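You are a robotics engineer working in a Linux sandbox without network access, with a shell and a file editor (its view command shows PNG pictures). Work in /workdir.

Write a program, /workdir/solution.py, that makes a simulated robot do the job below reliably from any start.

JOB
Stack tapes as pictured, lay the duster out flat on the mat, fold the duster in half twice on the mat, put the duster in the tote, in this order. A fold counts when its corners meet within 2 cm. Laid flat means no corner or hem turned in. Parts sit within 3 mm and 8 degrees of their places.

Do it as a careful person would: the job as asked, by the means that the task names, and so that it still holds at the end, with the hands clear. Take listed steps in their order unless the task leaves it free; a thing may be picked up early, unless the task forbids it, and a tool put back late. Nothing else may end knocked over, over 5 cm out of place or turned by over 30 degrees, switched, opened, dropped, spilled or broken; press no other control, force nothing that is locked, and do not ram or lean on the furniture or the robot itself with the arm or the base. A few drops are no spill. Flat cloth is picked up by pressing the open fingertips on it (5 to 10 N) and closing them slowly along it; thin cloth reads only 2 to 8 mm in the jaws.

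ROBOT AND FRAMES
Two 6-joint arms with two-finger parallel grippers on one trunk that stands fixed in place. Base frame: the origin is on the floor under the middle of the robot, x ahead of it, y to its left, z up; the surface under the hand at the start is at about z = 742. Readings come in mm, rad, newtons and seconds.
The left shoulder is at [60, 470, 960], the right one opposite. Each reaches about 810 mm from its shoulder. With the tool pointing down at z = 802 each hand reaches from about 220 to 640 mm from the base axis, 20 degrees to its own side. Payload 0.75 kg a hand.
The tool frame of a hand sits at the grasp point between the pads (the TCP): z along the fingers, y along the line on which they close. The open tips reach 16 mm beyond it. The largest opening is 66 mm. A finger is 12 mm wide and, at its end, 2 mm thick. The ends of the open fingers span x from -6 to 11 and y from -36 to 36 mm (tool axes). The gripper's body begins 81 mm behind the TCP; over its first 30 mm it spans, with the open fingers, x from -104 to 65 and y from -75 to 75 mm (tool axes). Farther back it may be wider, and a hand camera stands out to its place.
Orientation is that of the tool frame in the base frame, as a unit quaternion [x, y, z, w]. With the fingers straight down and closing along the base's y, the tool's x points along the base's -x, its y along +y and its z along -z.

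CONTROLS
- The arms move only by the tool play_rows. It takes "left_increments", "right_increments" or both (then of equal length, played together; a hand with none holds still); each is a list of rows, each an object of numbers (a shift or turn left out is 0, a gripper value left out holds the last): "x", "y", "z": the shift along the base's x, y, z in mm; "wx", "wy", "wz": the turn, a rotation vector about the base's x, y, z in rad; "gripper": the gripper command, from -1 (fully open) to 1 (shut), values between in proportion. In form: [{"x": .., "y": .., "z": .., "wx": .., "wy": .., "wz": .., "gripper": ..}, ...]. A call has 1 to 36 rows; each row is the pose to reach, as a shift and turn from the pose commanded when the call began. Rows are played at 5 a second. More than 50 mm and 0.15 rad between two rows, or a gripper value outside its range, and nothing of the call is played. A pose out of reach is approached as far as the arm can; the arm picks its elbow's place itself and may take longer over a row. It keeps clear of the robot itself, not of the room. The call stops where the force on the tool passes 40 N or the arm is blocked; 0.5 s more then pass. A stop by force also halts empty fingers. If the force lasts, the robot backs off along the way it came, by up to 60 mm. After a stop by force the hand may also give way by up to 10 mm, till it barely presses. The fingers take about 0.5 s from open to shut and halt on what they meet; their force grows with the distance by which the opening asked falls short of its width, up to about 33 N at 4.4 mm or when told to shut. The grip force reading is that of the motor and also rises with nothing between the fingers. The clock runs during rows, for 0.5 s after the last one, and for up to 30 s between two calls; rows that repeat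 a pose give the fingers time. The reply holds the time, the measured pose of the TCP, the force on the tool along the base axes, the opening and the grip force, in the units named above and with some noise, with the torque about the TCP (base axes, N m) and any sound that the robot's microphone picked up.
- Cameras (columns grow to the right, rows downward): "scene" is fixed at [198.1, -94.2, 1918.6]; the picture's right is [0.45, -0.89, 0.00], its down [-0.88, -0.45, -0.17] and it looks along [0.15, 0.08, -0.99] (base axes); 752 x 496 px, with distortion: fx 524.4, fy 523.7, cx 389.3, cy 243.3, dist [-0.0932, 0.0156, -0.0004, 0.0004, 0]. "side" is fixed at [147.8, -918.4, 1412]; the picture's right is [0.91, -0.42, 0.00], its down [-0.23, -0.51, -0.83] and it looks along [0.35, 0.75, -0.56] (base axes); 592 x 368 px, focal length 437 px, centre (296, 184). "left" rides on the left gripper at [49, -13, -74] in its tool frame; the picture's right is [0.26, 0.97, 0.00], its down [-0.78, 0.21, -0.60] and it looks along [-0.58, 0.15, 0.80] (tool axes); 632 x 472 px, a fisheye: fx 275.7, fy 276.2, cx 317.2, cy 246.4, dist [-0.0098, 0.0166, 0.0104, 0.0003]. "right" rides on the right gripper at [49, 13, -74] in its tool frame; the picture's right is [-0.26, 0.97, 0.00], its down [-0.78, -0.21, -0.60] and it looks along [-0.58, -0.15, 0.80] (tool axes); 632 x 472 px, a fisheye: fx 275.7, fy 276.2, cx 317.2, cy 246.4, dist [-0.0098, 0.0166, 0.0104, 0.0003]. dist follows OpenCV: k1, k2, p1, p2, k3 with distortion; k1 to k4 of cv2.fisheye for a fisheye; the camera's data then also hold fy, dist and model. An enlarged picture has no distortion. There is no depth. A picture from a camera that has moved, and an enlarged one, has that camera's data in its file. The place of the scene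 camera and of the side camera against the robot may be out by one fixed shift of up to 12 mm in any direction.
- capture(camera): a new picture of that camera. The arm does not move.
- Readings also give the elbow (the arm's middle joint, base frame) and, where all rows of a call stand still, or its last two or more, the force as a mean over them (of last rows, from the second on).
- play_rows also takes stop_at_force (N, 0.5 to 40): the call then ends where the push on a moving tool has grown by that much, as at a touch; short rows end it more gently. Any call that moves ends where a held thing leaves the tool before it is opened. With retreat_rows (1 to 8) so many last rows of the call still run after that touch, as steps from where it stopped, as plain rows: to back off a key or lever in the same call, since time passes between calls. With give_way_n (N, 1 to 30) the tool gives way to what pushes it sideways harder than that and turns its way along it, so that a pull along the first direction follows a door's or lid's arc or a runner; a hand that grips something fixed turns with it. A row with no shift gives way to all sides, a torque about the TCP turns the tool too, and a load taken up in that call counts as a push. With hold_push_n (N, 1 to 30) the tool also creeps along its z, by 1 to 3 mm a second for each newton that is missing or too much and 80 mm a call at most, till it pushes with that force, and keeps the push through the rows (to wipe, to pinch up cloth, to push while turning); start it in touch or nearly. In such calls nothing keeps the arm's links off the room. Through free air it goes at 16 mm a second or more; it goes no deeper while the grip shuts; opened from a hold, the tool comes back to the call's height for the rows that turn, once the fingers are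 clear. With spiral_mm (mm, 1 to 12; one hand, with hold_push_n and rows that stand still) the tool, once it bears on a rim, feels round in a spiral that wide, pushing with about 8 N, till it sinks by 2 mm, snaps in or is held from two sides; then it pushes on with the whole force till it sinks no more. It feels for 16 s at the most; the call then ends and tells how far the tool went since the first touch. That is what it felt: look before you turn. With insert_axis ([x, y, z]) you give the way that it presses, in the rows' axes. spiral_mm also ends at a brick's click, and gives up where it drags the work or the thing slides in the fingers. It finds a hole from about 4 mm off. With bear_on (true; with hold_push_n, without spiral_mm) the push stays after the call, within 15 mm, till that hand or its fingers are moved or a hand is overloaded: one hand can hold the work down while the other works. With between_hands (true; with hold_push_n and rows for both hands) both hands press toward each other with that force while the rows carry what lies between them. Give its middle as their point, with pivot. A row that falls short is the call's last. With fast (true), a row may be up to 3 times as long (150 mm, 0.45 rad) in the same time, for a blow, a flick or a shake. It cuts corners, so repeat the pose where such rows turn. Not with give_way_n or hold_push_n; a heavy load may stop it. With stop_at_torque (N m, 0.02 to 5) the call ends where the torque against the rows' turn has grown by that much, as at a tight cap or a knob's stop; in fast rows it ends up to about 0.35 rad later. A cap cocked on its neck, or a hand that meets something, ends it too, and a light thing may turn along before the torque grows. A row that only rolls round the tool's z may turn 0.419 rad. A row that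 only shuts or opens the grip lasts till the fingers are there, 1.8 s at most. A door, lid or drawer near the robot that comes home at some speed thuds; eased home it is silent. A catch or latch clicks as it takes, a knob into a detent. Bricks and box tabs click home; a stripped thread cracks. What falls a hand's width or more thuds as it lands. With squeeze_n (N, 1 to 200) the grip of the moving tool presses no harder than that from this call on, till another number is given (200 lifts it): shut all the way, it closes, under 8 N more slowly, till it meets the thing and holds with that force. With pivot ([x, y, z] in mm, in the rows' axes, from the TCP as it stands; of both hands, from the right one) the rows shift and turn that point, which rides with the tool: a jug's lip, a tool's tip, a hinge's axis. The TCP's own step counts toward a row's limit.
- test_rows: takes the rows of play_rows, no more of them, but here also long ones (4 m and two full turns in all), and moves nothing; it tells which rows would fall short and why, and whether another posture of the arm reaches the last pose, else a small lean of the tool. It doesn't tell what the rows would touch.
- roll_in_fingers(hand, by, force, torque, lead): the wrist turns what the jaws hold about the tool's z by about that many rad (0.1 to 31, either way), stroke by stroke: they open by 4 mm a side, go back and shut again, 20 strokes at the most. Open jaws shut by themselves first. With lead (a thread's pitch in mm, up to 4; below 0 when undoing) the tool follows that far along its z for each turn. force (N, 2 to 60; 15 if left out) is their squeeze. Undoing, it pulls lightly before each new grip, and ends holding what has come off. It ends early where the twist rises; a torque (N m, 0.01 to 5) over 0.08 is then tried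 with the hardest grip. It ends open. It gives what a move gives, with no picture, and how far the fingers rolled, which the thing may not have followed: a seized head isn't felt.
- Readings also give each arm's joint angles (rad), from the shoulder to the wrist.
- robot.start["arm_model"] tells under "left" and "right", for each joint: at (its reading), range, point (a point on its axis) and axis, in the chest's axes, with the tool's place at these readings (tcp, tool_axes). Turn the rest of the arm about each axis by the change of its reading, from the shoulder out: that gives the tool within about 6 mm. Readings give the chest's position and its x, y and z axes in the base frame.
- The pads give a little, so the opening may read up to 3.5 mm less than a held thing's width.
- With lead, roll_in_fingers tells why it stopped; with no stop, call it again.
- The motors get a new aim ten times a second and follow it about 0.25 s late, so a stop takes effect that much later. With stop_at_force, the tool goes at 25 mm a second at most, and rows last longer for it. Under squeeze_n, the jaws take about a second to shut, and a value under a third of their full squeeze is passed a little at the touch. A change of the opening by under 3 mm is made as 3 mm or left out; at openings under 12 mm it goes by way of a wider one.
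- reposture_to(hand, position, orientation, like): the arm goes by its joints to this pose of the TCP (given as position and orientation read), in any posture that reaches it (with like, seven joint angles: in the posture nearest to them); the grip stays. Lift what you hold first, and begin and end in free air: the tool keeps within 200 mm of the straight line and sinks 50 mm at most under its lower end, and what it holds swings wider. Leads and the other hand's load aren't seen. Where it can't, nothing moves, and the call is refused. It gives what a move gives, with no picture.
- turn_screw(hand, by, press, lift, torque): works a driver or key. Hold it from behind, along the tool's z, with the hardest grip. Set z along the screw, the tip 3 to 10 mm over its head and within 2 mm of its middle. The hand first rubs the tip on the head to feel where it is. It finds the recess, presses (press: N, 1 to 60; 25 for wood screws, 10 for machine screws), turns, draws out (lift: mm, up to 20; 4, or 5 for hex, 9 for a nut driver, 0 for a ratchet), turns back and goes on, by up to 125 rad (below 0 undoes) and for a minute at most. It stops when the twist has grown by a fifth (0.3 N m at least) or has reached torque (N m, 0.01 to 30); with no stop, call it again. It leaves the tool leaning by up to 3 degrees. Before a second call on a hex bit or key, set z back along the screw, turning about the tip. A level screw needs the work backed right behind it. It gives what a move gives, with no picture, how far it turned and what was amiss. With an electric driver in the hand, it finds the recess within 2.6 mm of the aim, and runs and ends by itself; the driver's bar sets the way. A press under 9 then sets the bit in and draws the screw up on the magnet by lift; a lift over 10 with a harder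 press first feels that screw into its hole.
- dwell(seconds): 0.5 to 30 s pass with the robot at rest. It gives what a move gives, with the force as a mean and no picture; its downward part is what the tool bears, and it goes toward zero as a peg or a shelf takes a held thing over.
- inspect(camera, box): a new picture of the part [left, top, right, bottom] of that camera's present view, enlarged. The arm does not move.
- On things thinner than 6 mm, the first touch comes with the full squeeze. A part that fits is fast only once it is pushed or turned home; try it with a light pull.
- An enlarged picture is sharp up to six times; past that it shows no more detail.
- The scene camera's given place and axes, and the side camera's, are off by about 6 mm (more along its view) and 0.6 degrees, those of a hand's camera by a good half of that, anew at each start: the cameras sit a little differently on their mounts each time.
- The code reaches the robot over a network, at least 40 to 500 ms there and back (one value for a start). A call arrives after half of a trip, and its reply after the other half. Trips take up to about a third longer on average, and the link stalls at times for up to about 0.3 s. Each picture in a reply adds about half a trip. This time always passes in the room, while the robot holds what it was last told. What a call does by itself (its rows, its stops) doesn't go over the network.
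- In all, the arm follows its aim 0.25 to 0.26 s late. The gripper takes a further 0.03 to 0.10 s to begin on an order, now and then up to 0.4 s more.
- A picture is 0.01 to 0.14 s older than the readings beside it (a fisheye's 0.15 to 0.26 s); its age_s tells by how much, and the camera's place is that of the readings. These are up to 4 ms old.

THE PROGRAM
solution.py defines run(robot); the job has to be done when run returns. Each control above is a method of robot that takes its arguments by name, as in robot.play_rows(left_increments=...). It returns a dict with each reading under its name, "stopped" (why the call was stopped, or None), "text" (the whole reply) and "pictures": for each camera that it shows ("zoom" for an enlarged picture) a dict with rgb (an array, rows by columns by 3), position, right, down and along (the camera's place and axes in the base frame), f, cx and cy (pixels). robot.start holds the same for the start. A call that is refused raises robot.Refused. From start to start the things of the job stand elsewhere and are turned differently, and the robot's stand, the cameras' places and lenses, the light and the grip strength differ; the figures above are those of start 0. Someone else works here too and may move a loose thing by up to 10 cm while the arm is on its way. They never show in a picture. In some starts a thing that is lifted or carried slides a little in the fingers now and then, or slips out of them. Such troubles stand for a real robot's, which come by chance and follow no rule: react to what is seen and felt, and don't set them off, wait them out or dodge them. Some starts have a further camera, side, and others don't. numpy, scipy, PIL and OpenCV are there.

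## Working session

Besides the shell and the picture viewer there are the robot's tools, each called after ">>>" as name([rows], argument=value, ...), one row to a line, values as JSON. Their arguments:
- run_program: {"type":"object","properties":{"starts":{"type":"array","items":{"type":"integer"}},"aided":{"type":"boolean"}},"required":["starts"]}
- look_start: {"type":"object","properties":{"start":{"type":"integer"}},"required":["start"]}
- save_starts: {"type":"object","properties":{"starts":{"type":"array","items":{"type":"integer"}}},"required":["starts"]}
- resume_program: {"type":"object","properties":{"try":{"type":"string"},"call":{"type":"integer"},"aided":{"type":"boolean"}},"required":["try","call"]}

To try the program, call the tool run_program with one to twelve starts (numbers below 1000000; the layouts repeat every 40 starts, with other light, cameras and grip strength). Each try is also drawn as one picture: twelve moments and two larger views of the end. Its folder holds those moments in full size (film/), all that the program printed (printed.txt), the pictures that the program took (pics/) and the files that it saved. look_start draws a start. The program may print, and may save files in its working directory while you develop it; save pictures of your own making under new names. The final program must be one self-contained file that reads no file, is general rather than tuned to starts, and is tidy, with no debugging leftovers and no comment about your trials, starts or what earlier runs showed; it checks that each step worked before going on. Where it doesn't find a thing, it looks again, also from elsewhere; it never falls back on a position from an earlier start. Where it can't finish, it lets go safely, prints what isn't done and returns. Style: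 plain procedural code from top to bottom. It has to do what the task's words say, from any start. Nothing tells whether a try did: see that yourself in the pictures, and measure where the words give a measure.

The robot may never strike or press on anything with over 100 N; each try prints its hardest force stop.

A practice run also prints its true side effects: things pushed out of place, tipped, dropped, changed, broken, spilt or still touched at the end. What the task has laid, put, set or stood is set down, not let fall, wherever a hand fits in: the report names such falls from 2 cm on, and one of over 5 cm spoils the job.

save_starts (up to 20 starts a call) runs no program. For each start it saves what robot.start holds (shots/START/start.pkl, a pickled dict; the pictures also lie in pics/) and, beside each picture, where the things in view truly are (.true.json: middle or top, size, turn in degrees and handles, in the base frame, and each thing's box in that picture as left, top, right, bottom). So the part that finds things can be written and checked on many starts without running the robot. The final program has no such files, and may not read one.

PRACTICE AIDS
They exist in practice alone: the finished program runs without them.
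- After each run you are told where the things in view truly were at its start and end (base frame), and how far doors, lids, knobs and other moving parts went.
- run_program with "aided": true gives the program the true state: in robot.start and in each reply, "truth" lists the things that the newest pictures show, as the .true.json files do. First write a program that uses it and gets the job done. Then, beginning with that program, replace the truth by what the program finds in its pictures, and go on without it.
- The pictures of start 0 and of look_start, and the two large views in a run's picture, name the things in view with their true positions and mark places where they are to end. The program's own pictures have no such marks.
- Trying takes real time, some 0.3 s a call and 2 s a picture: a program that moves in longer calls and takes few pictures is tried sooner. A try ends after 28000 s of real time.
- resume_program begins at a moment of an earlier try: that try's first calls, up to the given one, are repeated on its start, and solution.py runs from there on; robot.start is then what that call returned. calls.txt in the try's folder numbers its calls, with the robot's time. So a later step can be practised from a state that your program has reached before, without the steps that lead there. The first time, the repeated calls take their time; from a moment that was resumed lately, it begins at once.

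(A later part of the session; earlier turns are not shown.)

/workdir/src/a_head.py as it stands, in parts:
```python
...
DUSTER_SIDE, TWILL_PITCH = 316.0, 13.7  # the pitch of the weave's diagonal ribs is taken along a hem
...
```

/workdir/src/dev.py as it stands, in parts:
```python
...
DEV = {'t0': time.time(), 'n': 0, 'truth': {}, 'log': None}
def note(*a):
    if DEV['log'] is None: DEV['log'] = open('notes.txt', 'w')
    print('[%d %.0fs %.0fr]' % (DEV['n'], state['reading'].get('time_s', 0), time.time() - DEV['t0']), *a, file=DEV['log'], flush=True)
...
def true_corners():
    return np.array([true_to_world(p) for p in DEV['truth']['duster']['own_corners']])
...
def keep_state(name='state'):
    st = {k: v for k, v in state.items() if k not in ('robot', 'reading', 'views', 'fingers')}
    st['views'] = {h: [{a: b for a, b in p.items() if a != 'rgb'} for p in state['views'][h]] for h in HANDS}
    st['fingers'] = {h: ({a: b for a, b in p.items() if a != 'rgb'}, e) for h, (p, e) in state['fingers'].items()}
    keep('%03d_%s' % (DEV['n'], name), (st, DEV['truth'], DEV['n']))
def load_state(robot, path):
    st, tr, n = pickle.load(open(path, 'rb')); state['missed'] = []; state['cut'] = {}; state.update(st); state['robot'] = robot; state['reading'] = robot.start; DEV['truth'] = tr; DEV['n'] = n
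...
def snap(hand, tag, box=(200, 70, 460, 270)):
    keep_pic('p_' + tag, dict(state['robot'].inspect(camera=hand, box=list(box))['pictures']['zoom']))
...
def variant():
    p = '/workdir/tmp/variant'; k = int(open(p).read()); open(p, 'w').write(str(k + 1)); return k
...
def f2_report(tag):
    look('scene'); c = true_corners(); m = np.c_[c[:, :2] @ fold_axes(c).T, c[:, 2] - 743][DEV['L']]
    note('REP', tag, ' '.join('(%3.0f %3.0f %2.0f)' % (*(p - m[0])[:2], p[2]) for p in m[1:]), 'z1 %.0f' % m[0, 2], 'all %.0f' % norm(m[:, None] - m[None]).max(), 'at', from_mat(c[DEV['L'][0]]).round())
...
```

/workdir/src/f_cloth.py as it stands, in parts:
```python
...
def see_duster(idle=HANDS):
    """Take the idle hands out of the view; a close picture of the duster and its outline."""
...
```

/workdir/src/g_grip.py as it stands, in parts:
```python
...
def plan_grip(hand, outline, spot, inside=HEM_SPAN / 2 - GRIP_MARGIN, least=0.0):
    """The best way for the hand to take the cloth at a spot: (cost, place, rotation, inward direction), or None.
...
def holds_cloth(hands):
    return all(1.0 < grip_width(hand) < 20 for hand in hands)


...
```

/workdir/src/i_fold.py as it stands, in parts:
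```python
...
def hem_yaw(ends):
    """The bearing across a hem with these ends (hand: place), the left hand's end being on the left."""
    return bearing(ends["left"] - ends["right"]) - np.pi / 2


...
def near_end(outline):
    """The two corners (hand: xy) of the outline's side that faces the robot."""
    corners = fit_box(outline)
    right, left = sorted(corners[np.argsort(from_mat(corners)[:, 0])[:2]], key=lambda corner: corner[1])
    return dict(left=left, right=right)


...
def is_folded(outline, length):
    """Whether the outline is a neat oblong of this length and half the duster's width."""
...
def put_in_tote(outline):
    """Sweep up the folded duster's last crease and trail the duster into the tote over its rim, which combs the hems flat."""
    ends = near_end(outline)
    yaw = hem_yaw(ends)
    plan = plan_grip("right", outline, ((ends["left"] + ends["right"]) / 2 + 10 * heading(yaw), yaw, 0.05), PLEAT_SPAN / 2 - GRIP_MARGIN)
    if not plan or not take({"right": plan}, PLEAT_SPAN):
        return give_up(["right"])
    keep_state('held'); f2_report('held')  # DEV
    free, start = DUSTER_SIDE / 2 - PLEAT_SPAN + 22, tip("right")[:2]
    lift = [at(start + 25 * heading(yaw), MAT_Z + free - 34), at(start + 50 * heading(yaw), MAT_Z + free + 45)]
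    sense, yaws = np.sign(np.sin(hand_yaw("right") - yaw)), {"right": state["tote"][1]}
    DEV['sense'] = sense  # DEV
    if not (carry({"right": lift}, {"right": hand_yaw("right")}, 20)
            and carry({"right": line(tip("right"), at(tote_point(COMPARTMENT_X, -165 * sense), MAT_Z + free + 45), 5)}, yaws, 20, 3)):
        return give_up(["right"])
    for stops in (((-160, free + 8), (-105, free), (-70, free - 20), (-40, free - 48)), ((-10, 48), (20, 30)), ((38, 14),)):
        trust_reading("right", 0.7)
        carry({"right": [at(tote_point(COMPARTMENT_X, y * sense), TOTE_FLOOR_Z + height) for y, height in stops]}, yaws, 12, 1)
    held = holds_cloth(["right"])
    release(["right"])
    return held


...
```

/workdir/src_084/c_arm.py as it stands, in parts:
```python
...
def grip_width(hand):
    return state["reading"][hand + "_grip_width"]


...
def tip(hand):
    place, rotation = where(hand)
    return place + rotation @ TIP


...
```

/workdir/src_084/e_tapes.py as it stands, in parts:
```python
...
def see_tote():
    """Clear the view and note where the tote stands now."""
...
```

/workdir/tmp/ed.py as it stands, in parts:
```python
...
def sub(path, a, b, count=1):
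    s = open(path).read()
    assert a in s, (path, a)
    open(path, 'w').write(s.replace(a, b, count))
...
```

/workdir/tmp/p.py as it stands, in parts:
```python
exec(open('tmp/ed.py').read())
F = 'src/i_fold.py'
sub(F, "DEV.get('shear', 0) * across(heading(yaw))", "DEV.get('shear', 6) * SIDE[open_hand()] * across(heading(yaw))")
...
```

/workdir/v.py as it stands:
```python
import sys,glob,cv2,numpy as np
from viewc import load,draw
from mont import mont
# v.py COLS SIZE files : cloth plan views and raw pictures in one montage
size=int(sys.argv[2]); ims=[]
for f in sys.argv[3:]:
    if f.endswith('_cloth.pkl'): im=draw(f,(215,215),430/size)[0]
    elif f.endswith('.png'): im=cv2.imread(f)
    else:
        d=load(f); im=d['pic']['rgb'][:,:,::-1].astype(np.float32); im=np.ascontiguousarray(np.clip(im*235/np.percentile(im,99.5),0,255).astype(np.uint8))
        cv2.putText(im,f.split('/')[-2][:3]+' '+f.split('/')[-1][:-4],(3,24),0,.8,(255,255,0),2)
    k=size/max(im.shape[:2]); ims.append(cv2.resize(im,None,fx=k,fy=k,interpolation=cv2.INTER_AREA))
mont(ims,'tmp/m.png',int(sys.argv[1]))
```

```bash
cd /workdir; cat src/dev.py; cat mk.sh t.sh seq.sh; cat tmp/ed.py
```

```text
# ---------------------------------------------------------------- DEV ONLY
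import time, pickle, sys, traceback, os
np.set_printoptions(suppress=True, linewidth=200, precision=1)
DEV = {'t0': time.time(), 'n': 0, 'truth': {}, 'log': None}
def note(*a):
    if DEV['log'] is None: DEV['log'] = open('notes.txt', 'w')
    print('[%d %.0fs %.0fr]' % (DEV['n'], state['reading'].get('time_s', 0), time.time() - DEV['t0']), *a, file=DEV['log'], flush=True)
class Spy:
    def __init__(s, r): s.r = r; s.start = r.start; s.Refused = r.Refused
    def __getattr__(s, n):
        f = getattr(s.r, n)
        def g(**k):
            DEV['n'] += 1
            r = f(**k)
            for t in r.get('truth') or []:
                DEV['truth'][t['name'] + ('_box' if t['name'] == 'tote' and 'centre' in t else '')] = t
            if r.get('stopped'): note('stopped:', r['stopped'])
            extra = [l for l in r['text'].split('\n') if not l.startswith(('left_', 'right_', 'chest', 'time_s', 'taken', 'stopped')) and 'times; it' not in l and 'joints allow' not in l and 'stops so far' not in l]
            if extra: note('said:', ' | '.join(extra))
            return r
        return g
def show(hand, tag=''):
    r = state['reading']; p, R = where(hand); a = aimed(hand)
    note(tag, hand, 'tip', tip(hand), 'lag', p - a[0], np.degrees(turn_between(a[1], R)), 'F', r.get(hand + '_mean force', r[hand + '_wrist_force']), 'w', grip_width(hand), 'gf', r[hand + '_grip_force'])
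def true_to_world(p):
    m = DEV['truth']['mat']; p = np.array(p, float)
    return at(on_mat(*(p[:2] - m['top'][:2])), p[2])
def true_corners():
    return np.array([true_to_world(p) for p in DEV['truth']['duster']['own_corners']])
def keep(name, obj):
    pickle.dump(obj, open(name + '.pkl', 'wb'))
def keep_pic(name, pic, **k):
    q = {a: b for a, b in pic.items() if a != 'rgb'}; q['png'] = cv2.imencode('.png', pic['rgb'])[1]
    keep('%03d_%s' % (DEV['n'], name), dict(pic=q, truth=dict(DEV['truth']), mat=state.get('mat'), **k))
def keep_state(name='state'):
    st = {k: v for k, v in state.items() if k not in ('robot', 'reading', 'views', 'fingers')}
    st['views'] = {h: [{a: b for a, b in p.items() if a != 'rgb'} for p in state['views'][h]] for h in HANDS}
    st['fingers'] = {h: ({a: b for a, b in p.items() if a != 'rgb'}, e) for h, (p, e) in state['fingers'].items()}
    keep('%03d_%s' % (DEV['n'], name), (st, DEV['truth'], DEV['n']))
def load_state(robot, path):
    st, tr, n = pickle.load(open(path, 'rb')); state['missed'] = []; state['cut'] = {}; state.update(st); state['robot'] = robot; state['reading'] = robot.start; DEV['truth'] = tr; DEV['n'] = n
def cal_report():
    note('mat', state['mat'][0], np.degrees(state['mat'][1]), 'true', DEV['truth'].get('mat', {}).get('top'), 'scene', state['scene_pose'][0] - given_pose(state['scene'])[0], np.degrees(turn_between(given_pose(state['scene'])[1], state['scene_pose'][1])))
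    for h in HANDS:
        e = state['errors'][h]
        ms = [edge_misfit(p, p['edge'], hand_camera_pose(p, e)) for p in state['views'][h]]
        p, ed = state['fingers'][h]
        note(h, np.degrees(e[:9]), e[9:15], np.degrees(e[15:]), [(len(m), round(float(np.median(abs(m))), 2)) for m in ms], 'fing %.2f' % np.median(abs(edge_misfit(p, ed, mounted(camera_in_tool(p), e)))))


def guarded(f):
    def g(robot):
        try: f(Spy(robot))
        except Exception as e:
            note(traceback.format_exc()); print('EXC', repr(e), traceback.extract_tb(e.__traceback__)[-1][1:3])
    return g
def log_cloth(pic, outline):
    if 'duster' in DEV['truth']:
        keep_pic('cloth', pic, outline=outline, corners=true_corners(), tag=DEV.get('tag'))
        note('cloth open %.2f' % openness(outline), DEV['truth']['duster']['lies_open'], np.c_[from_mat(true_corners()), true_corners()[:, 2]].round().astype(int).tolist())
    else:
        keep_pic('cloth', pic, outline=outline, tag=DEV.get('tag')); note('cloth open %.2f' % openness(outline))
    keep_state()
def log_pinch(hand, grip):
    note('pinch', hand, from_mat(grip[0]), 'off', tip(hand) - at(grip[0], MAT_Z), 'lean %.2f' % norm(tilt_of(where(hand)[1])), 'w', grip_width(hand))
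def snap(hand, tag, box=(200, 70, 460, 270)):
    keep_pic('p_' + tag, dict(state['robot'].inspect(camera=hand, box=list(box))['pictures']['zoom']))
def named_corners(o):
    c = fit_box(o); m = from_mat(c) - from_mat(c).mean(0)
    return {k: c[np.argmax(m @ v)] for k, v in dict(nl=(-1, 1), nr=(-1, -1), fl=(1, 1), fr=(1, -1)).items()}
def probe(poses):
    args = {}
    for h, pose in poses.items():
        pose = as_read(h, pose); place, rot = state['aim'][h]
        args[h + '_increments'] = [dict(zip(("x", "y", "z", "wx", "wy", "wz"), np.r_[pose[0] - place, turn_between(rot, pose[1])].tolist()))]
    return state['robot'].r.test_rows(**args)['text'][:230].replace('\n', ' | ')
def short_end(o):
    c = fit_box(o); sides = [(c[k], c[k - 1]) for k in range(4) if norm(c[k] - c[k - 1]) < 230]
    a, b = min(sides, key=lambda s: s[0][0] + s[1][0])
    return dict(left=a, right=b) if a[1] > b[1] else dict(left=b, right=a)
def variant():
    p = '/workdir/tmp/variant'; k = int(open(p).read()); open(p, 'w').write(str(k + 1)); return k
def tc(tag=''):
    look('scene'); c = true_corners()
    note(tag, np.c_[from_mat(c), c[:, 2]].round().astype(int).tolist(), 'spread %.0f' % norm(c[:, None] - c[None]).max())
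def zoom_corners(tag):
    c = true_corners()
    done = []
    for p in c:
        if all(norm(p - q) > 60 for q in done):
            done.append(p); keep_pic('p_' + tag, look_closely(at(p, MAT_Z), 55), corners=c)
def pairs():
    c = true_corners(); m = np.c_[from_mat(c), c[:, 2]]
    k = min(([(0, 1), (3, 2)], [(0, 3), (1, 2)]), key=lambda ps: sum(norm(c[a] - c[b]) for a, b in ps))
    note('PAIRS', [((m[a] - m[b]).round().tolist(), round(float(norm(c[a] - c[b])))) for a, b in k], c[:, 2].tolist())
def f1_report(tag):
    look('scene'); c = true_corners(); m = np.c_[c[:, :2] @ fold_axes().T, c[:, 2] - 743]
    top = DEV['top']; bot = [i for i in range(4) if i not in top]
    L2, L3 = sorted(top, key=lambda i: -m[i, 0]); L1, L4 = sorted(bot, key=lambda i: -m[i, 0]); DEV['L'] = [L1, L2, L3, L4]; DEV.pop('axes', 0)
    note('REP', tag, '2-1', (m[L2] - m[L1])[:2].round(), 'z', m[[L1, L2], 2].round(), '3-4', (m[L3] - m[L4])[:2].round(), 'z', m[[L4, L3], 2].round(), 'pairs %.0f %.0f' % (norm(m[L2] - m[L1]), norm(m[L3] - m[L4])))
def f2_report(tag):
    look('scene'); c = true_corners(); m = np.c_[c[:, :2] @ fold_axes(c).T, c[:, 2] - 743][DEV['L']]
    note('REP', tag, ' '.join('(%3.0f %3.0f %2.0f)' % (*(p - m[0])[:2], p[2]) for p in m[1:]), 'z1 %.0f' % m[0, 2], 'all %.0f' % norm(m[:, None] - m[None]).max(), 'at', from_mat(c[DEV['L'][0]]).round())
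def mark_top():
    look('scene'); DEV['top'] = list(np.argsort(-true_corners()[:, 2])[:2])
def fold_axes(c=None):
    if c is not None and 'axes' in DEV: return DEV['axes']
    s = SIDE[open_hand()]; a = heading(s * FOLD_SKEW)
    if c is not None and from_mat(c)[:, 1].mean() < -200: a = heading(state['tote'][1] - DEV.get('sense', 1) * np.pi / 2)
    return np.array([a, s * across(a)])
def held_report(tag):
    look('scene'); c = true_corners()[DEV['L']]; h = open_hand(); way = heading(held_hem()[1]); ax = np.array([way, SIDE[h] * across(way)])
    note('REP', tag, 'from tip', [np.r_[ax @ (p - tip(h))[:2], p[2] - tip(h)[2]].round().astype(int).tolist() for p in c], 'span %.0f' % norm(tip('left') - tip('right')), [grip_width(h) for h in HANDS])
#!/bin/bash
cd /workdir; cat src/[a-z]_*.py src/dev.py ${1:-exp.py} > solution.py; python3 -m py_compile solution.py; date
#!/bin/bash
# t.sh N : notes and pictures of the newest N fold trials
cd /workdir; date; ds=$(ls -d runs/* | tail -n $1)
for d in $ds; do echo $d; grep -E "${G:-VARI|hold|GIVE|stopped: .*(force|block)|said|REP|miss|Error|RELAND|draw |behind|folded|corner (l|r)}" $d/notes.txt | sed -e 's/^\[\([0-9]*\)[^]]*\]/\1/; s/array(//g; s/ at \[\[.*//' | cut -c1-${CUT:-150}; done
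python3 v.py ${2:-6} ${3:-260} $(for d in $ds; do (ls $d/*.pkl | grep -E "${P:-p_held|p_low|p_a|p_b.p|p_top|p_drawn}"; ls $d/*cloth.pkl | sed -n ${C:-2,3}p) | sort; done)
#!/bin/bash
# seq.sh RUN : one line a start
for d in runs/$1_*; do echo -n "${d#runs/???_start}: "; grep -E "cloth open|ACTION|tail|taut|GIVE|stopped|FLAT|REP (F1|F2|END)|F. ok|PAT|RELAND" $d/notes.txt | grep -v "the held" | sed -E -e 's/^\[([0-9]*)[^]]*\] /\1|/; s/([0-9]*)\|cloth open 0?([0-9.]*).*/\2@\1/; s/^[0-9]*\|//; s/ACTION //; s/taut ([0-9]*) away (.).*/S\1\2/; s/tail /t/; s/GIVE UP.*/GU/; s/stopped: stopped in row [0-9]* \((.)[a-z ]*\): (the held|.{12}).*/<\1 \2>/; s/REP F1.*pairs ([0-9]*) ([0-9]*)/F1:\1,\2/; s/REP (F2|END).*all ([0-9]*).*/\1:\2/; s/(FLAT) \[\[.*spread /\1:/; s/(F.) ok (.).*/\1\2/; s/PAT (.).*depth [0-9.]* ([0-9]*).*/\1\2/' | tr '\n' ' '; echo; done
import re
def sub(path, a, b, count=1):
    s = open(path).read()
    assert a in s, (path, a)
    open(path, 'w').write(s.replace(a, b, count))
def cut(path, name, new=''):
    s = open(path).read()
    m = re.search(r'^def %s\(.*?(?=^def |^# -----|\Z)' % name, s, re.S | re.M)
    assert m, name
    open(path, 'w').write(s[:m.start()] + new + s[m.end():])
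```

```bash
cd /workdir; cat src/e_tapes.py
```

```text
# ---------------------------------------------------------------- seeing the tapes and the tote

def colour_of(rgb):
    """A colour's name, by its hue, which glare does not change."""
    red, green, blue = rgb - rgb.min()
    if max(red, green, blue) < (0.38 if blue > max(red, green) else 0.17) * (rgb.max() + 20):
        return "black"
    return "blue" if blue > max(red, green) else "green" if green > 2 * red else "red" if red > 2.5 * green else "yellow"


def circle(centre, radius, rotation=np.eye(3), count=48):
    angles = np.linspace(0, 2 * np.pi, count, endpoint=False)
    return centre + radius * np.column_stack([np.cos(angles), np.sin(angles), 0 * angles]) @ rotation.T


def colour_around(pic, centre):
    """The colour of most of the face of a tape whose top has this centre."""
    pixels = project(pic, circle(centre, 23.5))
    colours = np.column_stack([sample(smooth(pic["rgb"][..., i], 1), pixels) for i in range(3)])
    names = [colour_of(rgb) for rgb in colours if np.isfinite(rgb).all()] or [None]
    return max(set(names), key=names.count)


def core_shade(colours):
    """Brightness in which a tape's cardboard core stands out from its face, whatever its colour."""
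    return np.log(np.maximum(colours.min(-1), 0) + 15)


def peg_shade(colours):
    """Brightness in which the peg's top stands out from the chamfer round it."""
    return 3 * np.log(np.maximum(colours[..., :2].mean(-1), 0) + 15)


def tape_evidence(shade_at):
    """Along one radius: a core brighter than the hole, and either brighter than the face or a rim further out."""
    hole, core, face, rim, beyond = (shade_at(radius) for radius in (13.9, 16.7, 19.5, 26.5, 31.5))
    return np.clip(core - hole, -0.3, 0.3) + np.clip(np.maximum(core - face, abs(rim - beyond) - abs(face - rim)), -0.3, 0.3)


def held_tape_evidence(shade_at):
    """Along one radius: a core brighter than the face, whatever shows through the hole."""
    return np.clip(2 * (shade_at(16.7) - shade_at(19.3)), -0.6, 0.6)


def peg_evidence(shade_at):
    """Along one radius: an even top, a darker chamfer and then something else."""
    middle, top, chamfer, beyond = (shade_at(radius) for radius in (7.5, 10.0, 12.7, 15.6))
    return 1.3 * np.clip(top - chamfer - abs(middle - top), -0.3, 0.3) + 0.7 * np.minimum(abs(beyond - chamfer), 0.3)


def find_rings(pic, shade, evidence, middle, half, z):
    """Centres of the round things on the level z near middle that give evidence all round, best first."""
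    step, margin = 0.8, 42
    colours, origin = plan_view(pic, middle, np.add(half, margin * step), z, step)
    values = shade(smooth(colours, 0.6))
    rows, columns = np.subtract(values.shape, 2 * margin)

    def shifted(offset):
        row, column = margin + np.round(offset / step).astype(int)
        return values[row:row + rows, column:column + columns]

    score = smooth(np.mean([evidence(lambda radius: shifted(radius * heading(angle)))
                            for angle in np.linspace(0, 2 * np.pi, 24, endpoint=False)], axis=0), 0.8)
    peaks = np.argwhere((score > 0.33) & (score == cv2.dilate(score, np.ones((51, 51), np.uint8))))
    if DEV.get('scores') is not None: DEV['scores'].append(np.sort(score[score == cv2.dilate(score, np.ones((51, 51), np.uint8))])[::-1][:6])  # DEV
    return [at(origin + step * (peak + margin), z) for peak in sorted(peaks, key=lambda peak: -score[tuple(peak)])]


def fit_ring(pic, shade, radius, centre, rotation, freedoms):
    """Refine the pose of a circle that is bright within; freedoms lists the shifts (0 to 2) and turns (3 to 5) to vary."""
    values = smooth(shade(pic["rgb"].astype(np.float32)), 1.0)

    def posed(free):
        change = np.zeros(6)
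        change[freedoms] = free
        return centre + rotation @ change[:3], rotation @ turn(change[3:] / 20)

    def contrast(free):
        place, axes = posed(free)
        inner, outer = (sample(values, project(pic, circle(place, radius + gap, axes))) for gap in (-0.6, 0.6))
        return np.nan_to_num(np.tanh(1.5 * (inner - outer))).mean()

    free = np.zeros(len(freedoms))
    for size in (2.0, 0.7):
        simplex = np.vstack([free, free + size * np.eye(len(free))])
        free = minimize(lambda v: -contrast(v), free, method="Nelder-Mead",
                        options=dict(initial_simplex=simplex, xatol=0.03, fatol=1e-4)).x
    return (*posed(free), contrast(free))


def find_tapes(pic, middle, half, z=MAT_Z + TAPE_HEIGHT - 1):
    """The centre of each tape's top, by colour."""
    tapes = {}
    for centre in find_rings(pic, core_shade, tape_evidence, middle, half, z):
        tapes.setdefault(colour_around(pic, centre), centre)
    return tapes


def find_tote(pic):
    """The tote's middle and the yaw of its long side, or None."""
    colours, origin = plan_view(pic, on_mat(0, -335), 330, TOTE_RIM_Z, 2.0)
    red, green, blue = np.moveaxis(colours, -1, 0)
    mask = ((blue - red > 0.3 * (blue + 15)) & (blue > green)).astype(np.uint8)
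    mask = cv2.morphologyEx(mask, cv2.MORPH_OPEN, np.ones((2, 2), np.uint8))
    for contour in cv2.findContours(mask, cv2.RETR_EXTERNAL, cv2.CHAIN_APPROX_SIMPLE)[0]:
        middle, size, angle = cv2.minAreaRect((origin + 2 * contour[:, 0, ::-1] - 1).astype(np.float32))
        if max(size) > 200 and DEV.get('scores') is not None: DEV['scores'].append(np.round(size))  # DEV
        if np.allclose(sorted(size)[::-1], 2 * TOTE_HALF, atol=22):
            return np.array(middle), wrap(np.radians(angle + 90 * (size[1] > size[0])), np.pi)
    return None


def tote_point(x, y):
    middle, yaw = state["tote"]
    return middle + x * heading(yaw) + y * across(heading(yaw))


def see_tote():
    """Clear the view and note where the tote stands now."""
    park()
    for pic in (lambda: look("scene"), lambda: look_closely(at(on_mat(0, -335), MAT_Z), 330), lambda: look("right")):
        state["tote"] = find_tote(pic())
        if state["tote"]:
            return
    raise Unfinished("the tote was not found")


def is_stacked(level):
    """Whether the tape of this level shows on the peg."""
    top = at(tote_point(-PEG_OFFSET, 0), TOTE_FLOOR_Z + (level + 1) * TAPE_HEIGHT)
    return colour_around(look_closely(top, 90), top) == TAPE_ORDER[level]


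def see_tapes(colour):
    """The loose tapes, searched for until the one of this colour is among them."""
    tapes = {}
    for camera, y in (("scene", 330), ("scene", -160), ("left", 350), ("left", 80), ("right", -100), ("right", -335)):
        middle = at(on_mat(0, y), MAT_Z)
        if camera in HANDS:
            move({camera: [reaching(camera, at(on_mat(0, y), 940))]}, step=45, rest=2)
        found = find_tapes(look(camera) if camera in HANDS else look_closely(middle, 330), middle, (220, 290))
        tapes.update({name: top for name, top in found.items() if norm(top[:2] - tote_point(-PEG_OFFSET, 0)) > 30})
        park()
        if colour in tapes:
            return tapes
    raise Unfinished("the %s tape was not found" % colour)


# ---------------------------------------------------------------- stacking the tapes

def handover_spot():
    """A place on the mat that both hands reach."""
    return np.array([on_mat(-130, 0)[0], state["shoulder"]["right"][1] + 455])


def tape_grip(hand, top, obstacles):
    """The rotation in which the hand can take the tape with most room for its fingers, or None."""
    obstacles = obstacles[norm(obstacles - top[:2]) > TAPE_RADIUS + 3]
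    spot = at(handover_spot(), MAT_Z)
    needed = least_lean(hand, spot, outward(hand, spot), spare=30) if hand == "left" else 0.0
    options = []
    for twist in np.linspace(-1.5, 1.5, 21):
        yaw = outward(hand, top) + twist
        lean = least_lean(hand, at(top, MAT_Z), yaw, most=0.6, spare=14)
        if lean is not None:
            room = min(norm(obstacles - top[:2] - side * 36 * across(heading(yaw))).min() for side in (-1, 1))
            options.append((max(0, 17 - room) + 2 * abs(twist) + 5 * lean, yaw, max(lean, needed)))
    return tool(*min(options)[1:]) if options else None


def obstacles_round(colour, tapes):
    """Points on the outline of everything that a finger should not land on."""
    walls = [(-160, -115), (160, -115), (160, 115), (-160, 115), (-160, -115), (-70, -115), (-70, 115)]
    parts = [line(tote_point(*a), tote_point(*b), 60) for a, b in zip(walls, walls[1:])]
    parts.append(circle(at(tote_point(-PEG_OFFSET, 0), 0), TAPE_RADIUS)[:, :2])
    parts += [circle(top, TAPE_RADIUS)[:, :2] for name, top in tapes.items() if name != colour]
    duster = cloth_outline(state["scene"], on_mat(0, 100), (260, 560))
    return np.vstack(parts + ([] if duster is None else [duster]))


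def holds_tape(hand):
    return 50 < grip_width(hand) < 61


def held_tape(hand):
    """The pose of the held tape's top."""
    place, rotation = where(hand)
    return place + rotation @ state["held"][0], rotation @ state["held"][1]


def note_held_tape(hand, top, axes):
    place, rotation = where(hand)
    state["held"] = rotation.T @ (top - place), rotation.T @ axes


def measure_held_tape(hand, pic):
    """See how the tape sits in the fingers now."""
    top, axes = held_tape(hand)
    guesses = [centre for drop in (0, 4, 8, 12, -4)
               for centre in find_rings(pic, core_shade, held_tape_evidence, top, 14, top[2] - drop)[:1]]
    fits = [fit_ring(pic, core_shade, CORE_RADIUS, centre, axes, [0, 1, 2, 4]) for centre in guesses]
    if fits:
        note_held_tape(hand, *max(fits, key=lambda fit: fit[2])[:2])
    note('held', hand, len(fits), state['held'][0], np.degrees(np.arcsin(state['held'][1][0, 2])).round(1), [round(float(f[2]), 2) for f in fits])  # DEV


def tape_pose(hand, xy, z):
    """The hand's pose that holds the tape level over xy with its underside at z."""
    rotation = turn(outward(hand, xy) * UP) @ state["held"][1].T
    return at(xy, z + TAPE_HEIGHT) - rotation @ state["held"][0], rotation


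def carry_tape(hand, stops, step=30.0, rest=0, **options):
    """Take the tape through stops (xy, underside); tells whether it is still held."""
    move({hand: [tape_pose(hand, *stop) for stop in stops]}, step, rest, **options)
    return holds_tape(hand)


def underside(hand):
    return held_tape(hand)[0][2] - TAPE_HEIGHT


def pick_tape(hand, colour, tapes):
    """Grip the tape across its rim; tells whether that worked."""
    for _ in range(4):
        top = tapes[colour]
        rotation = tape_grip(hand, top, obstacles_round(colour, tapes))
        if rotation is None:
            return False
        route = [reaching(hand, at(top, 860), yaw_of(rotation))] if tip(hand)[2] > 860 else []
        move({hand: route + [tip_pose(top + 42 * UP, rotation)]}, rest=1, widths={hand: OPENING})
        seen = find_tapes(look(hand), top, 130)
        note('pick', hand, colour, top, seen.get(colour), 'twist %.2f' % wrap(yaw_of(rotation) - outward(hand, top)), 'lean %.2f' % norm(tilt_of(rotation)))  # DEV
        if colour not in seen:
            return False
        tapes.update(seen)
        if norm(seen[colour] - top) < 10:
            break
    else:
        return False
    top = tapes[colour]
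    grip = at(top[:2] + 1.5 * heading(outward(hand, top)), top[2] - 15)
    trust_reading(hand)
    move({hand: [tip_pose(grip + 25 * UP, rotation)]}, step=12, rest=1)
    settle({hand: tip_pose(grip + 23 * UP, rotation)}, 2.0, 5.0, 2)
    trust_reading(hand)
    move({hand: [tip_pose(grip, rotation)]}, step=12, rest=1)
    show(hand, 'round tape %s' % grip)  # DEV
    if tip(hand)[2] > grip[2] + 6:
        return False
    set_grip({hand: 0.0}, 3)
    note_held_tape(hand, top, turn(yaw_of(rotation) * UP))
    return holds_tape(hand)


def lower_tape(hand, xy, z):
    """Lower the held tape until its underside rests at z; tells whether it got there."""
    for _ in range(3):
        state["aim"][hand][0][2] = read_pose(hand)[0][2]
        if not carry_tape(hand, [(xy, z - 1.5)], 10, 1, stop_at_force=20):
            return False
        show(hand, 'lowered %.1f' % (underside(hand) - z))  # DEV
        if underside(hand) < z + 3:
            return True
    return False


def hand_over_tape():
    """The left hand sets its tape down where the right one reaches it."""
    spot, here = handover_spot(), held_tape("left")[0][:2]
    if not carry_tape("left", [(here, MAT_Z + 50), ((spot[0], 0.7 * here[1] + 0.3 * spot[1]), MAT_Z + 42), (spot, MAT_Z + 30)], rest=1):
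        return False
    measure_held_tape("left", look("left"))
    return lower_tape("left", spot, MAT_Z) or holds_tape("left")


def find_peg():
    """With a tape in the right hand, look straight down on the peg; its place, or None."""
    rough = tote_point(-PEG_OFFSET, 0)
    view, here = rough + 45 * heading(outward("right", rough)), held_tape("right")[0][:2]
    beside = view + unit(here - view) * min(norm(here - view), 170)
    way = [(here, MAT_Z + 50), (beside, MAT_Z + 60)] if underside("right") < PEG_TOP_Z else []
    if not carry_tape("right", way + [(beside if way else here, PEG_TOP_Z + 35), (view, PEG_TOP_Z + 24)], rest=1):
        return None
    pic = look("right")
    measure_held_tape("right", pic)
    keep_pic('peg', pic)  # DEV
    for centre in find_rings(pic, peg_shade, peg_evidence, rough, 20, PEG_TOP_Z):
        return fit_ring(pic, peg_shade, PEG_TOP_RADIUS, centre, np.eye(3), [0, 1])[0][:2]
    return None


def thread_tape(level):
    """Slide the right hand's tape down the peg onto the stack; tells whether it got there."""
    for _ in range(4):
        peg = find_peg()
        note('peg', peg, tote_point(-PEG_OFFSET, 0))  # DEV
        if not holds_tape("right"):
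            return False
        if peg is None:
            carry_tape("right", [(on_mat(-100, -100), PEG_TOP_Z + 30)])
            state["tote"] = find_tote(look("scene")) or state["tote"]
            continue
        trust_reading("right")
        carry_tape("right", [(peg, PEG_TOP_Z + 12)], 20, 1)
        settle({"right": tape_pose("right", peg, PEG_TOP_Z + 7)}, 1.2, 4.0, 3)
        trust_reading("right")
        note('over peg', held_tape('right')[0] - at(peg, PEG_TOP_Z + 19))  # DEV
        if not carry_tape("right", [(peg, PEG_TOP_Z - 12)], 7, 1, stop_at_force=15):
            return False
        note('on peg', held_tape('right')[0] - at(peg, PEG_TOP_Z + 19)); show('right')  # DEV
        if underside("right") < PEG_TOP_Z - 7 and lower_tape("right", peg, TOTE_FLOOR_Z + level * TAPE_HEIGHT):
            return True
        carry_tape("right", [(held_tape("right")[0][:2], PEG_TOP_Z + 40)], 15)
    if holds_tape("right"):
        carry_tape("right", [(handover_spot(), PEG_TOP_Z + 30), (handover_spot(), MAT_Z + 25)])
        lower_tape("right", handover_spot(), MAT_Z)
    return False


def leave_tape(hand):
    """Open the hand and lift it straight off."""
    if grip_width(hand) < 62:
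        set_grip({hand: OPENING}, 2)
    here, yaw = tip(hand), yaw_of(aimed(hand)[1])
    move({hand: [raised(aimed(hand), 40), reaching(hand, at(here, max(here[2] + 40, 875)), yaw)]}, step=25)


def stack_tape(level):
    colour = TAPE_ORDER[level]
    for _ in range(8):
        see_tote()
        if is_stacked(level):
            return
        state["scene"] = look("scene")
        tapes = see_tapes(colour)
        top = tapes[colour]
        if least_lean("right", at(top, MAT_Z), outward("right", top), most=0.2, spare=8) is None:
            passed = pick_tape("left", colour, tapes) and hand_over_tape()
            leave_tape("left")
            if not passed:
                continue
            tapes[colour] = at(handover_spot(), MAT_Z + TAPE_HEIGHT)
            park()
        if pick_tape("right", colour, tapes):
            thread_tape(level)
        leave_tape("right")
    raise Unfinished("the %s tape could not be put on the peg" % colour)
```

```bash
cd /workdir; ./seq.sh 094; sed -n '/^def begin/,$p' src/d_calib.py; grep -n "^def " src/d_calib.py
```

```text
42: .22@178 open .41@196 t367 S362T .57@226 hem S256F .99@255 FLAT:446 .50@294 F1:6,7 .25@342 F2:21 .25@347 .23@375 END:27 
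44: .26@164 open .42@181 t375 S355T .56@210 hem GU .56@235 hem S222F .96@263 hem S263F .97@290 
46: .26@204 open .38@221 t373 S381T .66@250 hem GU .67@272 hem S257F 1.00@299 FLAT:452 .50@340 F1:4,6 .25@388 F2:19 .25@393 .22@424 END:21 
50: .19@168 open .35@185 t315 S307T .64@214 hem S255F .99@243 FLAT:446 .48@282 F1:11,13 .26@329 F2:26 .26@334 .24@362 END:52 
51: .26@229 open .58@246 t401 S344T .77@274 hem GU .78@299 hem S219F .99@327 
53: .26@165 open .42@182 t407 GU .38@203 t408 S378T .61@231 hem GU .30@252 hem GU .31@272 
54: .24@175 open .60@192 t421 S362T .69@220 hem S251F 1.00@246 FLAT:443 .50@285 F1:12,10 .26@333 F2:14 .26@338 .24@369 END:21 
55: .26@180 open GU .28@198 open .50@216 t407 S246T .98@242 respread GU 1.00@287 
56: .25@166 open GU .26@184 open .44@202 t397 S368T .75@233 hem S247F .94@259 respread 1.00@286 FLAT:443 .51@324 F1:13,14 .26@372 F2:14 .26@377 .25@408 END:15 
57: .24@177 open .38@194 t396 S412T .47@221 hem S254F .98@249 FLAT:444 .50@288 F1:10,7 GU .49@326 GU .47@361 .25@406 F2:176 F.F 
58: .24@168 open GU .24@185 open .41@202 t377 GU .34@223 t381 S376T .53@253 hem GU .55@276 
59: .27@175 open .41@192 t380 S385T .47@221 hem S270F .84@254 respread .86@300 hem GU .86@323 
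def begin(robot):
    state.clear()
    start = robot.start
    state.update(robot=robot, reading=start, missed=[], cut={}, fingers={}, views={hand: [] for hand in HANDS},
                 errors={hand: np.zeros(18) for hand in HANDS},
                 shoulder={hand: np.add(start["chest position"], start["arm_model"][hand]["point"][1]) for hand in HANDS})
    state["aim"] = {hand: read_pose(hand) for hand in HANDS}


def calibrate():
    park()
    calibrate_scene()
    for hand in HANDS:
        if not any(calibrate_hand(hand) for _ in range(2)):
            raise Unfinished("the %s hand could not be calibrated" % hand)
        park([hand])


3:def on_mat(x, y):
9:def mat_outline(mat):
20:def mat_edge(pic, pose, width, mat=None):
38:def find_mat(pic):
74:def calibrate_scene():
98:def finger_outline():
112:def camera_in_tool(pic):
117:def finger_edge(pics):
135:def fit_errors(hand, slack=0.5):
149:def calibrate_hand(hand):
169:def begin(robot):
178:def calibrate():
```

```bash
cd /workdir; for d in runs/08[4-9]_* runs/09[0-3]_*; do echo "== $d"; grep -E "VARI|REP (held|END|F2|start)|GIVE|take |lifted" $d/notes.txt | sed -e 's/^\[\([0-9]*\)[^]]*\]/\1/; s/array(//g; s/ at \[.*//; s/tip .* w /w /' | cut -c1-130; done | tail -150; cat exp.py
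```

```text
== runs/084_start3
319 VARI {'sweep': 36, 'tab': 4}
345 lifted left w 2.1 gf 33.1
345 lifted right w 4.4 gf 6.1
346 REP held from tip [[289, -6, -32], [294, -10, -25], [-1, 4, 10], [-1, 9, 7]] span 124 [2.1, 4.4]
381 REP F2 (  8  -6  2) ( 15 -14  1) ( 14  -8 13) z1 0 all 21
== runs/085_start3
380 VARI (55, 34)
384 REP F2 (  3  -4  2) (  8 -11  4) (  7  -8  6) z1 0 all 14
384 take {'right': ([-51.0, 39.0], -57, 0.44)} 34
403 lifted right w 2.3 gf 33.0
405 REP held ( -3  -6 14) ( -0  -6 14) ( -1 -20 48) z1 0 all 52
419 REP END (-81 -39  2) (-79 -28  2) (-86 -26  3) z1 2 all 90
== runs/086_start3
380 VARI (60, True)
384 REP F2 (  3  -4  2) (  8 -11  4) (  7  -8  6) z1 0 all 14
384 take {'right': ([-81.0, -67.0], 32, 0.0)} 60
402 lifted right w 6.7 gf 19.8
404 REP held (  3  -3  2) (  6 -11  4) ( -6  -5  7) z1 0 all 13
419 REP END (  5   0  5) ( 18 -15  2) ( 22   2  5) z1 10 all 25
== runs/087_start3
380 VARI (40, True)
384 REP F2 (  3  -4  2) (  8 -11  4) (  7  -8  6) z1 0 all 14
384 take {'right': ([-89.0, -72.0], 32, 0.0)} 40
403 lifted right w 8.0 gf 21.0
405 REP held (  4  -4  2) ( 11 -11  4) (  4  -4  7) z1 0 all 16
420 REP END ( 45   1  2) ( 60 -12  3) (  6 -43  6) z1 29 all 66
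== runs/088_start3
380 VARI (60, False)
384 REP F2 (  3  -4  2) (  8 -11  4) (  7  -8  6) z1 0 all 14
384 take {'right': ([-81.0, -67.0], 32, 0.0)} 60
403 lifted right w 7.0 gf 16.4
405 REP held (  3  -3  2) (  5 -10  3) ( -5  -6  7) z1 0 all 12
420 REP END ( 23   4  2) ( 24   2  3) ( 10  13  4) z1 2 all 24
== runs/089_start3
380 VARI (60,)
384 REP F2 (  3  -4  2) (  8 -11  4) (  7  -8  6) z1 0 all 14
384 take {'right': ([-81.0, -67.0], 32, 0.0)} 60
403 lifted right w 6.8 gf 18.7
404 REP held (  2  -4  3) (  6 -13  4) ( -5  -7  7) z1 0 all 14
420 REP END ( -1  -0  6) (  2  -7  9) (-12   3 10) z1 2 all 17
== runs/090_start3
380 VARI (66,)
384 REP F2 (  3  -4  2) (  8 -11  4) (  7  -8  6) z1 0 all 14
384 take {'right': ([-78.0, -65.0], 32, 0.0)} 66
403 lifted right w 6.8 gf 18.4
404 REP held (  5  -3  2) (  8 -10  3) ( -4  -2  6) z1 0 all 14
420 REP END (  6 -18  5) (  6 -17  7) ( -8  -9  8) z1 2 all 19
== runs/091_start3
271 VARI (28, True, 30)
296 lifted left w 1.7 gf 33.4
296 lifted right w 1.5 gf 32.8
303 VARI (28, False, 30)
325 lifted left w 1.5 gf 32.6
325 lifted right w 1.7 gf 33.7
332 VARI (28, True, 16)
358 lifted left w 1.7 gf 33.1
358 lifted right w 1.7 gf 33.2
== runs/092_start2
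268 VARI (28, False, 16)
287 lifted left w 1.8 gf 29.2
287 lifted right w 1.6 gf 29.2
294 VARI (24, False, 30)
316 lifted left w 2.0 gf 4.1
316 lifted right w 2.1 gf 4.8
323 VARI (28, True, 30)
350 lifted left w 1.8 gf 29.0
350 lifted right w 1.6 gf 28.9
== runs/093_start3
295 lifted left w 1.5 gf 33.3
295 lifted right w 1.5 gf 33.0
335 lifted left w 2.5 gf 32.9
335 lifted right w 1.7 gf 32.9
336 REP held from tip [[282, 29, -34], [280, 32, -19], [-3, 1, 14], [-3, 10, 6]] span 135 [2.5, 1.7]
358 REP F2 (  0   2  5) ( 17  -5  6) (  7 -12 12) z1 0 all 19
359 take {'right': ([-98.0, -24.0], 38, 0.0)} 60.0
377 lifted right w 6.5 gf 24.7
378 REP held (  7  -0  2) ( 24  -7  3) ( 14 -11  9) z1 0 all 25
389 REP END ( -8  17  3) ( 11   9  4) ( -2   8 13) z1 2 all 21
@guarded
def run(robot):
    k = variant()
    load_state(robot, ['/workdir/runs/067_start3/271_state.pkl', '/workdir/runs/067_start2/268_state.pkl'][k])
    o = see_duster()[1]; note_weave(o); s = SIDE[open_hand()]
    below = fold_once(o)
    o = see_duster()[1]; f1_report('F1'); is_folded(o, DUSTER_SIDE)
    below = fold_again(o)
    o = see_duster()[1]; f2_report('F2'); is_folded(o, DUSTER_SIDE / 2)
    see_tote(); put_in_tote(o)
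    o = see_duster()[1]; f2_report('END'); is_folded(o, DUSTER_SIDE / 2)
```

```bash
cd /workdir; cp -r src src_094; cat > tmp/e1.py <<'EOF'
exec(open('tmp/ed.py').read())
p='src/i_fold.py'
sub(p,'''    ends = near_end(outline)
    yaw = hem_yaw(ends)
    plan = plan_grip("right", outline, ((''','''    ends = near_end(outline)
    PLEAT_SPAN = DEV.get('span', 60)  # DEV
    yaw = hem_yaw(ends)
    plan = plan_grip("right", outline, ((''')
sub(p,"keep_state('held'); f2_report('held')  # DEV\n    free","keep_state('held'); f2_report('held'); snap('right', 'held', (170, 90, 490, 330))  # DEV\n    free")
sub(p,'''    for stops in (((-160, free + 8)''','''    f2_report('hung'); note('REP hang', (true_corners()[DEV['L']][:, 2] - tip('right')[2]).round())  # DEV
    for stops in (((-160, free + 8)''')
sub('src/g_grip.py','1.0 < grip_width(hand) < 20 for hand in hands','0.4 < grip_width(hand) < 20 for hand in hands')
EOF
python3 tmp/e1.py; grep -n "free" src/i_fold.py
cat > exp.py <<'EOF'
@guarded
def run(robot):
    k = variant()
    load_state(robot, '/workdir/runs/083_start3/380_state.pkl'); DEV['L'] = [3, 0, 1, 2]
    DEV['span'] = [40, 32, 46, 36][k]; note('VARI', DEV['span'])
    see_tote(); o = see_duster()[1]; f2_report('F2')
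    put_in_tote(o)
    o = see_duster()[1]; f2_report('END'); is_folded(o, DUSTER_SIDE / 2)
EOF
echo 0 > tmp/variant; ls runs/083_start3/*380*; ./mk.sh; python3 chk.py
```

```text
147:    """Lift the duster by the held hem till it hangs free, ahead of goal along yaw; tells whether the hands still have it."""
280:    free, start = DUSTER_SIDE / 2 - PLEAT_SPAN + 22, tip("right")[:2]
281:    lift = [at(start + 25 * heading(yaw), MAT_Z + free - 34), at(start + 50 * heading(yaw), MAT_Z + free + 45)]
285:            and carry({"right": line(tip("right"), at(tote_point(COMPARTMENT_X, -165 * sense), MAT_Z + free + 45), 5)}, yaws, 20, 3)):
288:    for stops in (((-160, free + 8), (-105, free), (-70, free - 20), (-40, free - 48)), ((-10, 48), (20, 30)), ((38, 14),)):
runs/083_start3/380_cloth.pkl
runs/083_start3/380_state.pkl
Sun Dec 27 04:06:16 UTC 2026
```

```bash
cd /workdir; cat > tmp/e1.py <<'EOF'
exec(open('tmp/ed.py').read())
p='src/i_fold.py'
sub(p,'((-10, 48), (20, 30)), ((38, 14),)):','((free - 130, 48), (free - 100, 30)), ((free - 82, 14),)):')
EOF
python3 tmp/e1.py; ./mk.sh
```

```text
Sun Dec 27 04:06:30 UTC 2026
```

>>> resume_program(try="083_start3", call=380, aided=true)

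```text
start 3: the program ran to its end; ended at 674 s after 36 calls; force stops 0; side effects: none; picture: runs/095_start3/film.png
truly, at the start (base frame, mm): black tape roll middle [424.0, 278.0, 749.0], turned 124.0 degrees; red tape roll middle [339.0, 471.0, 749.0], turned -166.0 degrees; green tape roll middle [475.0, 504.0, 749.0], turned 110.0 degrees; yellow tape roll middle [316.0, 306.0, 749.0], turned 169.0 degrees; duster middle [578.0, 340.0, 758.0], its own corners [[629.0, 381.0, 741.0], [667.0, 300.0, 755.0], [513.0, 340.0, 741.0], [504.0, 439.0, 741.0]], 25% lying open; mat top [468.0, 32.0, 742.0], turned -90.0 degrees; tote top [513.0, -303.0, 744.0], turned -90.0 degrees; tote middle [468.0, -303.0, 782.0], turned -90.0 degrees
truly, at the end (base frame, mm): black tape roll middle [351.0, -304.0, 753.0], turned 63.0 degrees; red tape roll middle [353.0, -302.0, 772.0], turned 105.0 degrees; green tape roll middle [353.0, -303.0, 791.0], turned 16.0 degrees; yellow tape roll middle [352.0, -304.0, 810.0], turned 111.0 degrees; duster middle [514.0, -304.0, 753.0], its own corners [[566.0, -379.0, 745.0], [590.0, -379.0, 749.0], [612.0, -341.0, 745.0], [540.0, -374.0, 749.0]], 23% lying open; mat top [468.0, 32.0, 742.0], turned -90.0 degrees; tote top [513.0, -303.0, 744.0], turned -90.0 degrees; wire hank middle [345.0, -781.0, 753.0], turned 90.0 degrees; wire hank middle [433.0, -824.0, 753.0], turned 90.0 degrees; wire hank middle [331.0, -868.0, 753.0], turned 90.0 degrees; tote middle [468.0, -303.0, 782.0], turned -90.0 degrees; wire hank middle [438.0, -923.0, 753.0], turned 90.0 degrees
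```

>>> resume_program(try="083_start3", call=380, aided=true)

```text
start 3: the program ran to its end; ended at 675 s after 36 calls; force stops 0; side effects: none; picture: runs/096_start3/film.png
truly, at the start (base frame, mm): black tape roll middle [424.0, 278.0, 749.0], turned 124.0 degrees; red tape roll middle [339.0, 471.0, 749.0], turned -166.0 degrees; green tape roll middle [475.0, 504.0, 749.0], turned 110.0 degrees; yellow tape roll middle [316.0, 306.0, 749.0], turned 169.0 degrees; duster middle [578.0, 340.0, 758.0], its own corners [[629.0, 381.0, 741.0], [667.0, 300.0, 755.0], [513.0, 340.0, 741.0], [504.0, 439.0, 741.0]], 25% lying open; mat top [468.0, 32.0, 742.0], turned -90.0 degrees; tote top [513.0, -303.0, 744.0], turned -90.0 degrees; tote middle [468.0, -303.0, 782.0], turned -90.0 degrees
truly, at the end (base frame, mm): black tape roll middle [351.0, -304.0, 753.0], turned 63.0 degrees; red tape roll middle [353.0, -302.0, 772.0], turned 105.0 degrees; green tape roll middle [353.0, -303.0, 791.0], turned 16.0 degrees; yellow tape roll middle [352.0, -304.0, 810.0], turned 111.0 degrees; duster middle [510.0, -297.0, 750.0], its own corners [[567.0, -379.0, 746.0], [564.0, -381.0, 747.0], [583.0, -374.0, 749.0], [588.0, -369.0, 745.0]], 25% lying open; mat top [468.0, 32.0, 742.0], turned -90.0 degrees; tote top [513.0, -303.0, 744.0], turned -90.0 degrees; wire hank middle [345.0, -781.0, 753.0], turned 90.0 degrees; wire hank middle [433.0, -824.0, 753.0], turned 90.0 degrees; wire hank middle [331.0, -868.0, 753.0], turned 90.0 degrees; tote middle [468.0, -303.0, 782.0], turned -90.0 degrees; wire hank middle [438.0, -923.0, 753.0], turned 90.0 degrees
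```

```bash
cd /workdir; P="p_held" C=2 ./t.sh 2 4 380
```

```text
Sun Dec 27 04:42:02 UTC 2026
runs/095_start3
380 VARI 40
384 REP F2 (  3  -4  2) (  8 -11  4) (  7  -8  6) z1 0 all 14 at [-18.  72.]
403 REP held (  4  -4  2) (  9 -11  3) ( -2  -2  7) z1 0 all 15 at [-18.  72.]
407 REP hung ( 20   4 43) ( 39  23 47) ( 11  23 75) z1 54 all 46 at [  83. -448.]
407 REP hang [-146. -157. -153. -125.]
416 REP END (  5  26  2) (  5  50  6) (-33  72  2) z1 6 all 79 at [  72. -406.]
416 folded? open 0.215 sides [153.4 171.5 156.3 132.9] gaps [ 7.1  3.7 34.  11.2] stray 26.2
runs/096_start3
380 VARI 32
384 REP F2 (  3  -4  2) (  8 -11  4) (  7  -8  6) z1 0 all 14 at [-18.  72.]
403 REP held (  2  -4  2) (  7 -11  2) (  8  -6  4) z1 0 all 13 at [-25.  67.]
407 REP hung ( 27 -19 51) ( 44 -17 53) ( 33  -6 62) z1 60 all 48 at [ 114. -470.]
407 REP hang [-146. -155. -153. -144.]
416 REP END ( 10 -21  3) ( 12 -24  4) (  5  -5  6) z1 2 all 27 at [ 120. -401.]
416 folded? open 0.245 sides [153.4 162.9 160.  151.3] gaps [0.6 8.7 1.3 4.1] stray 7.2
```

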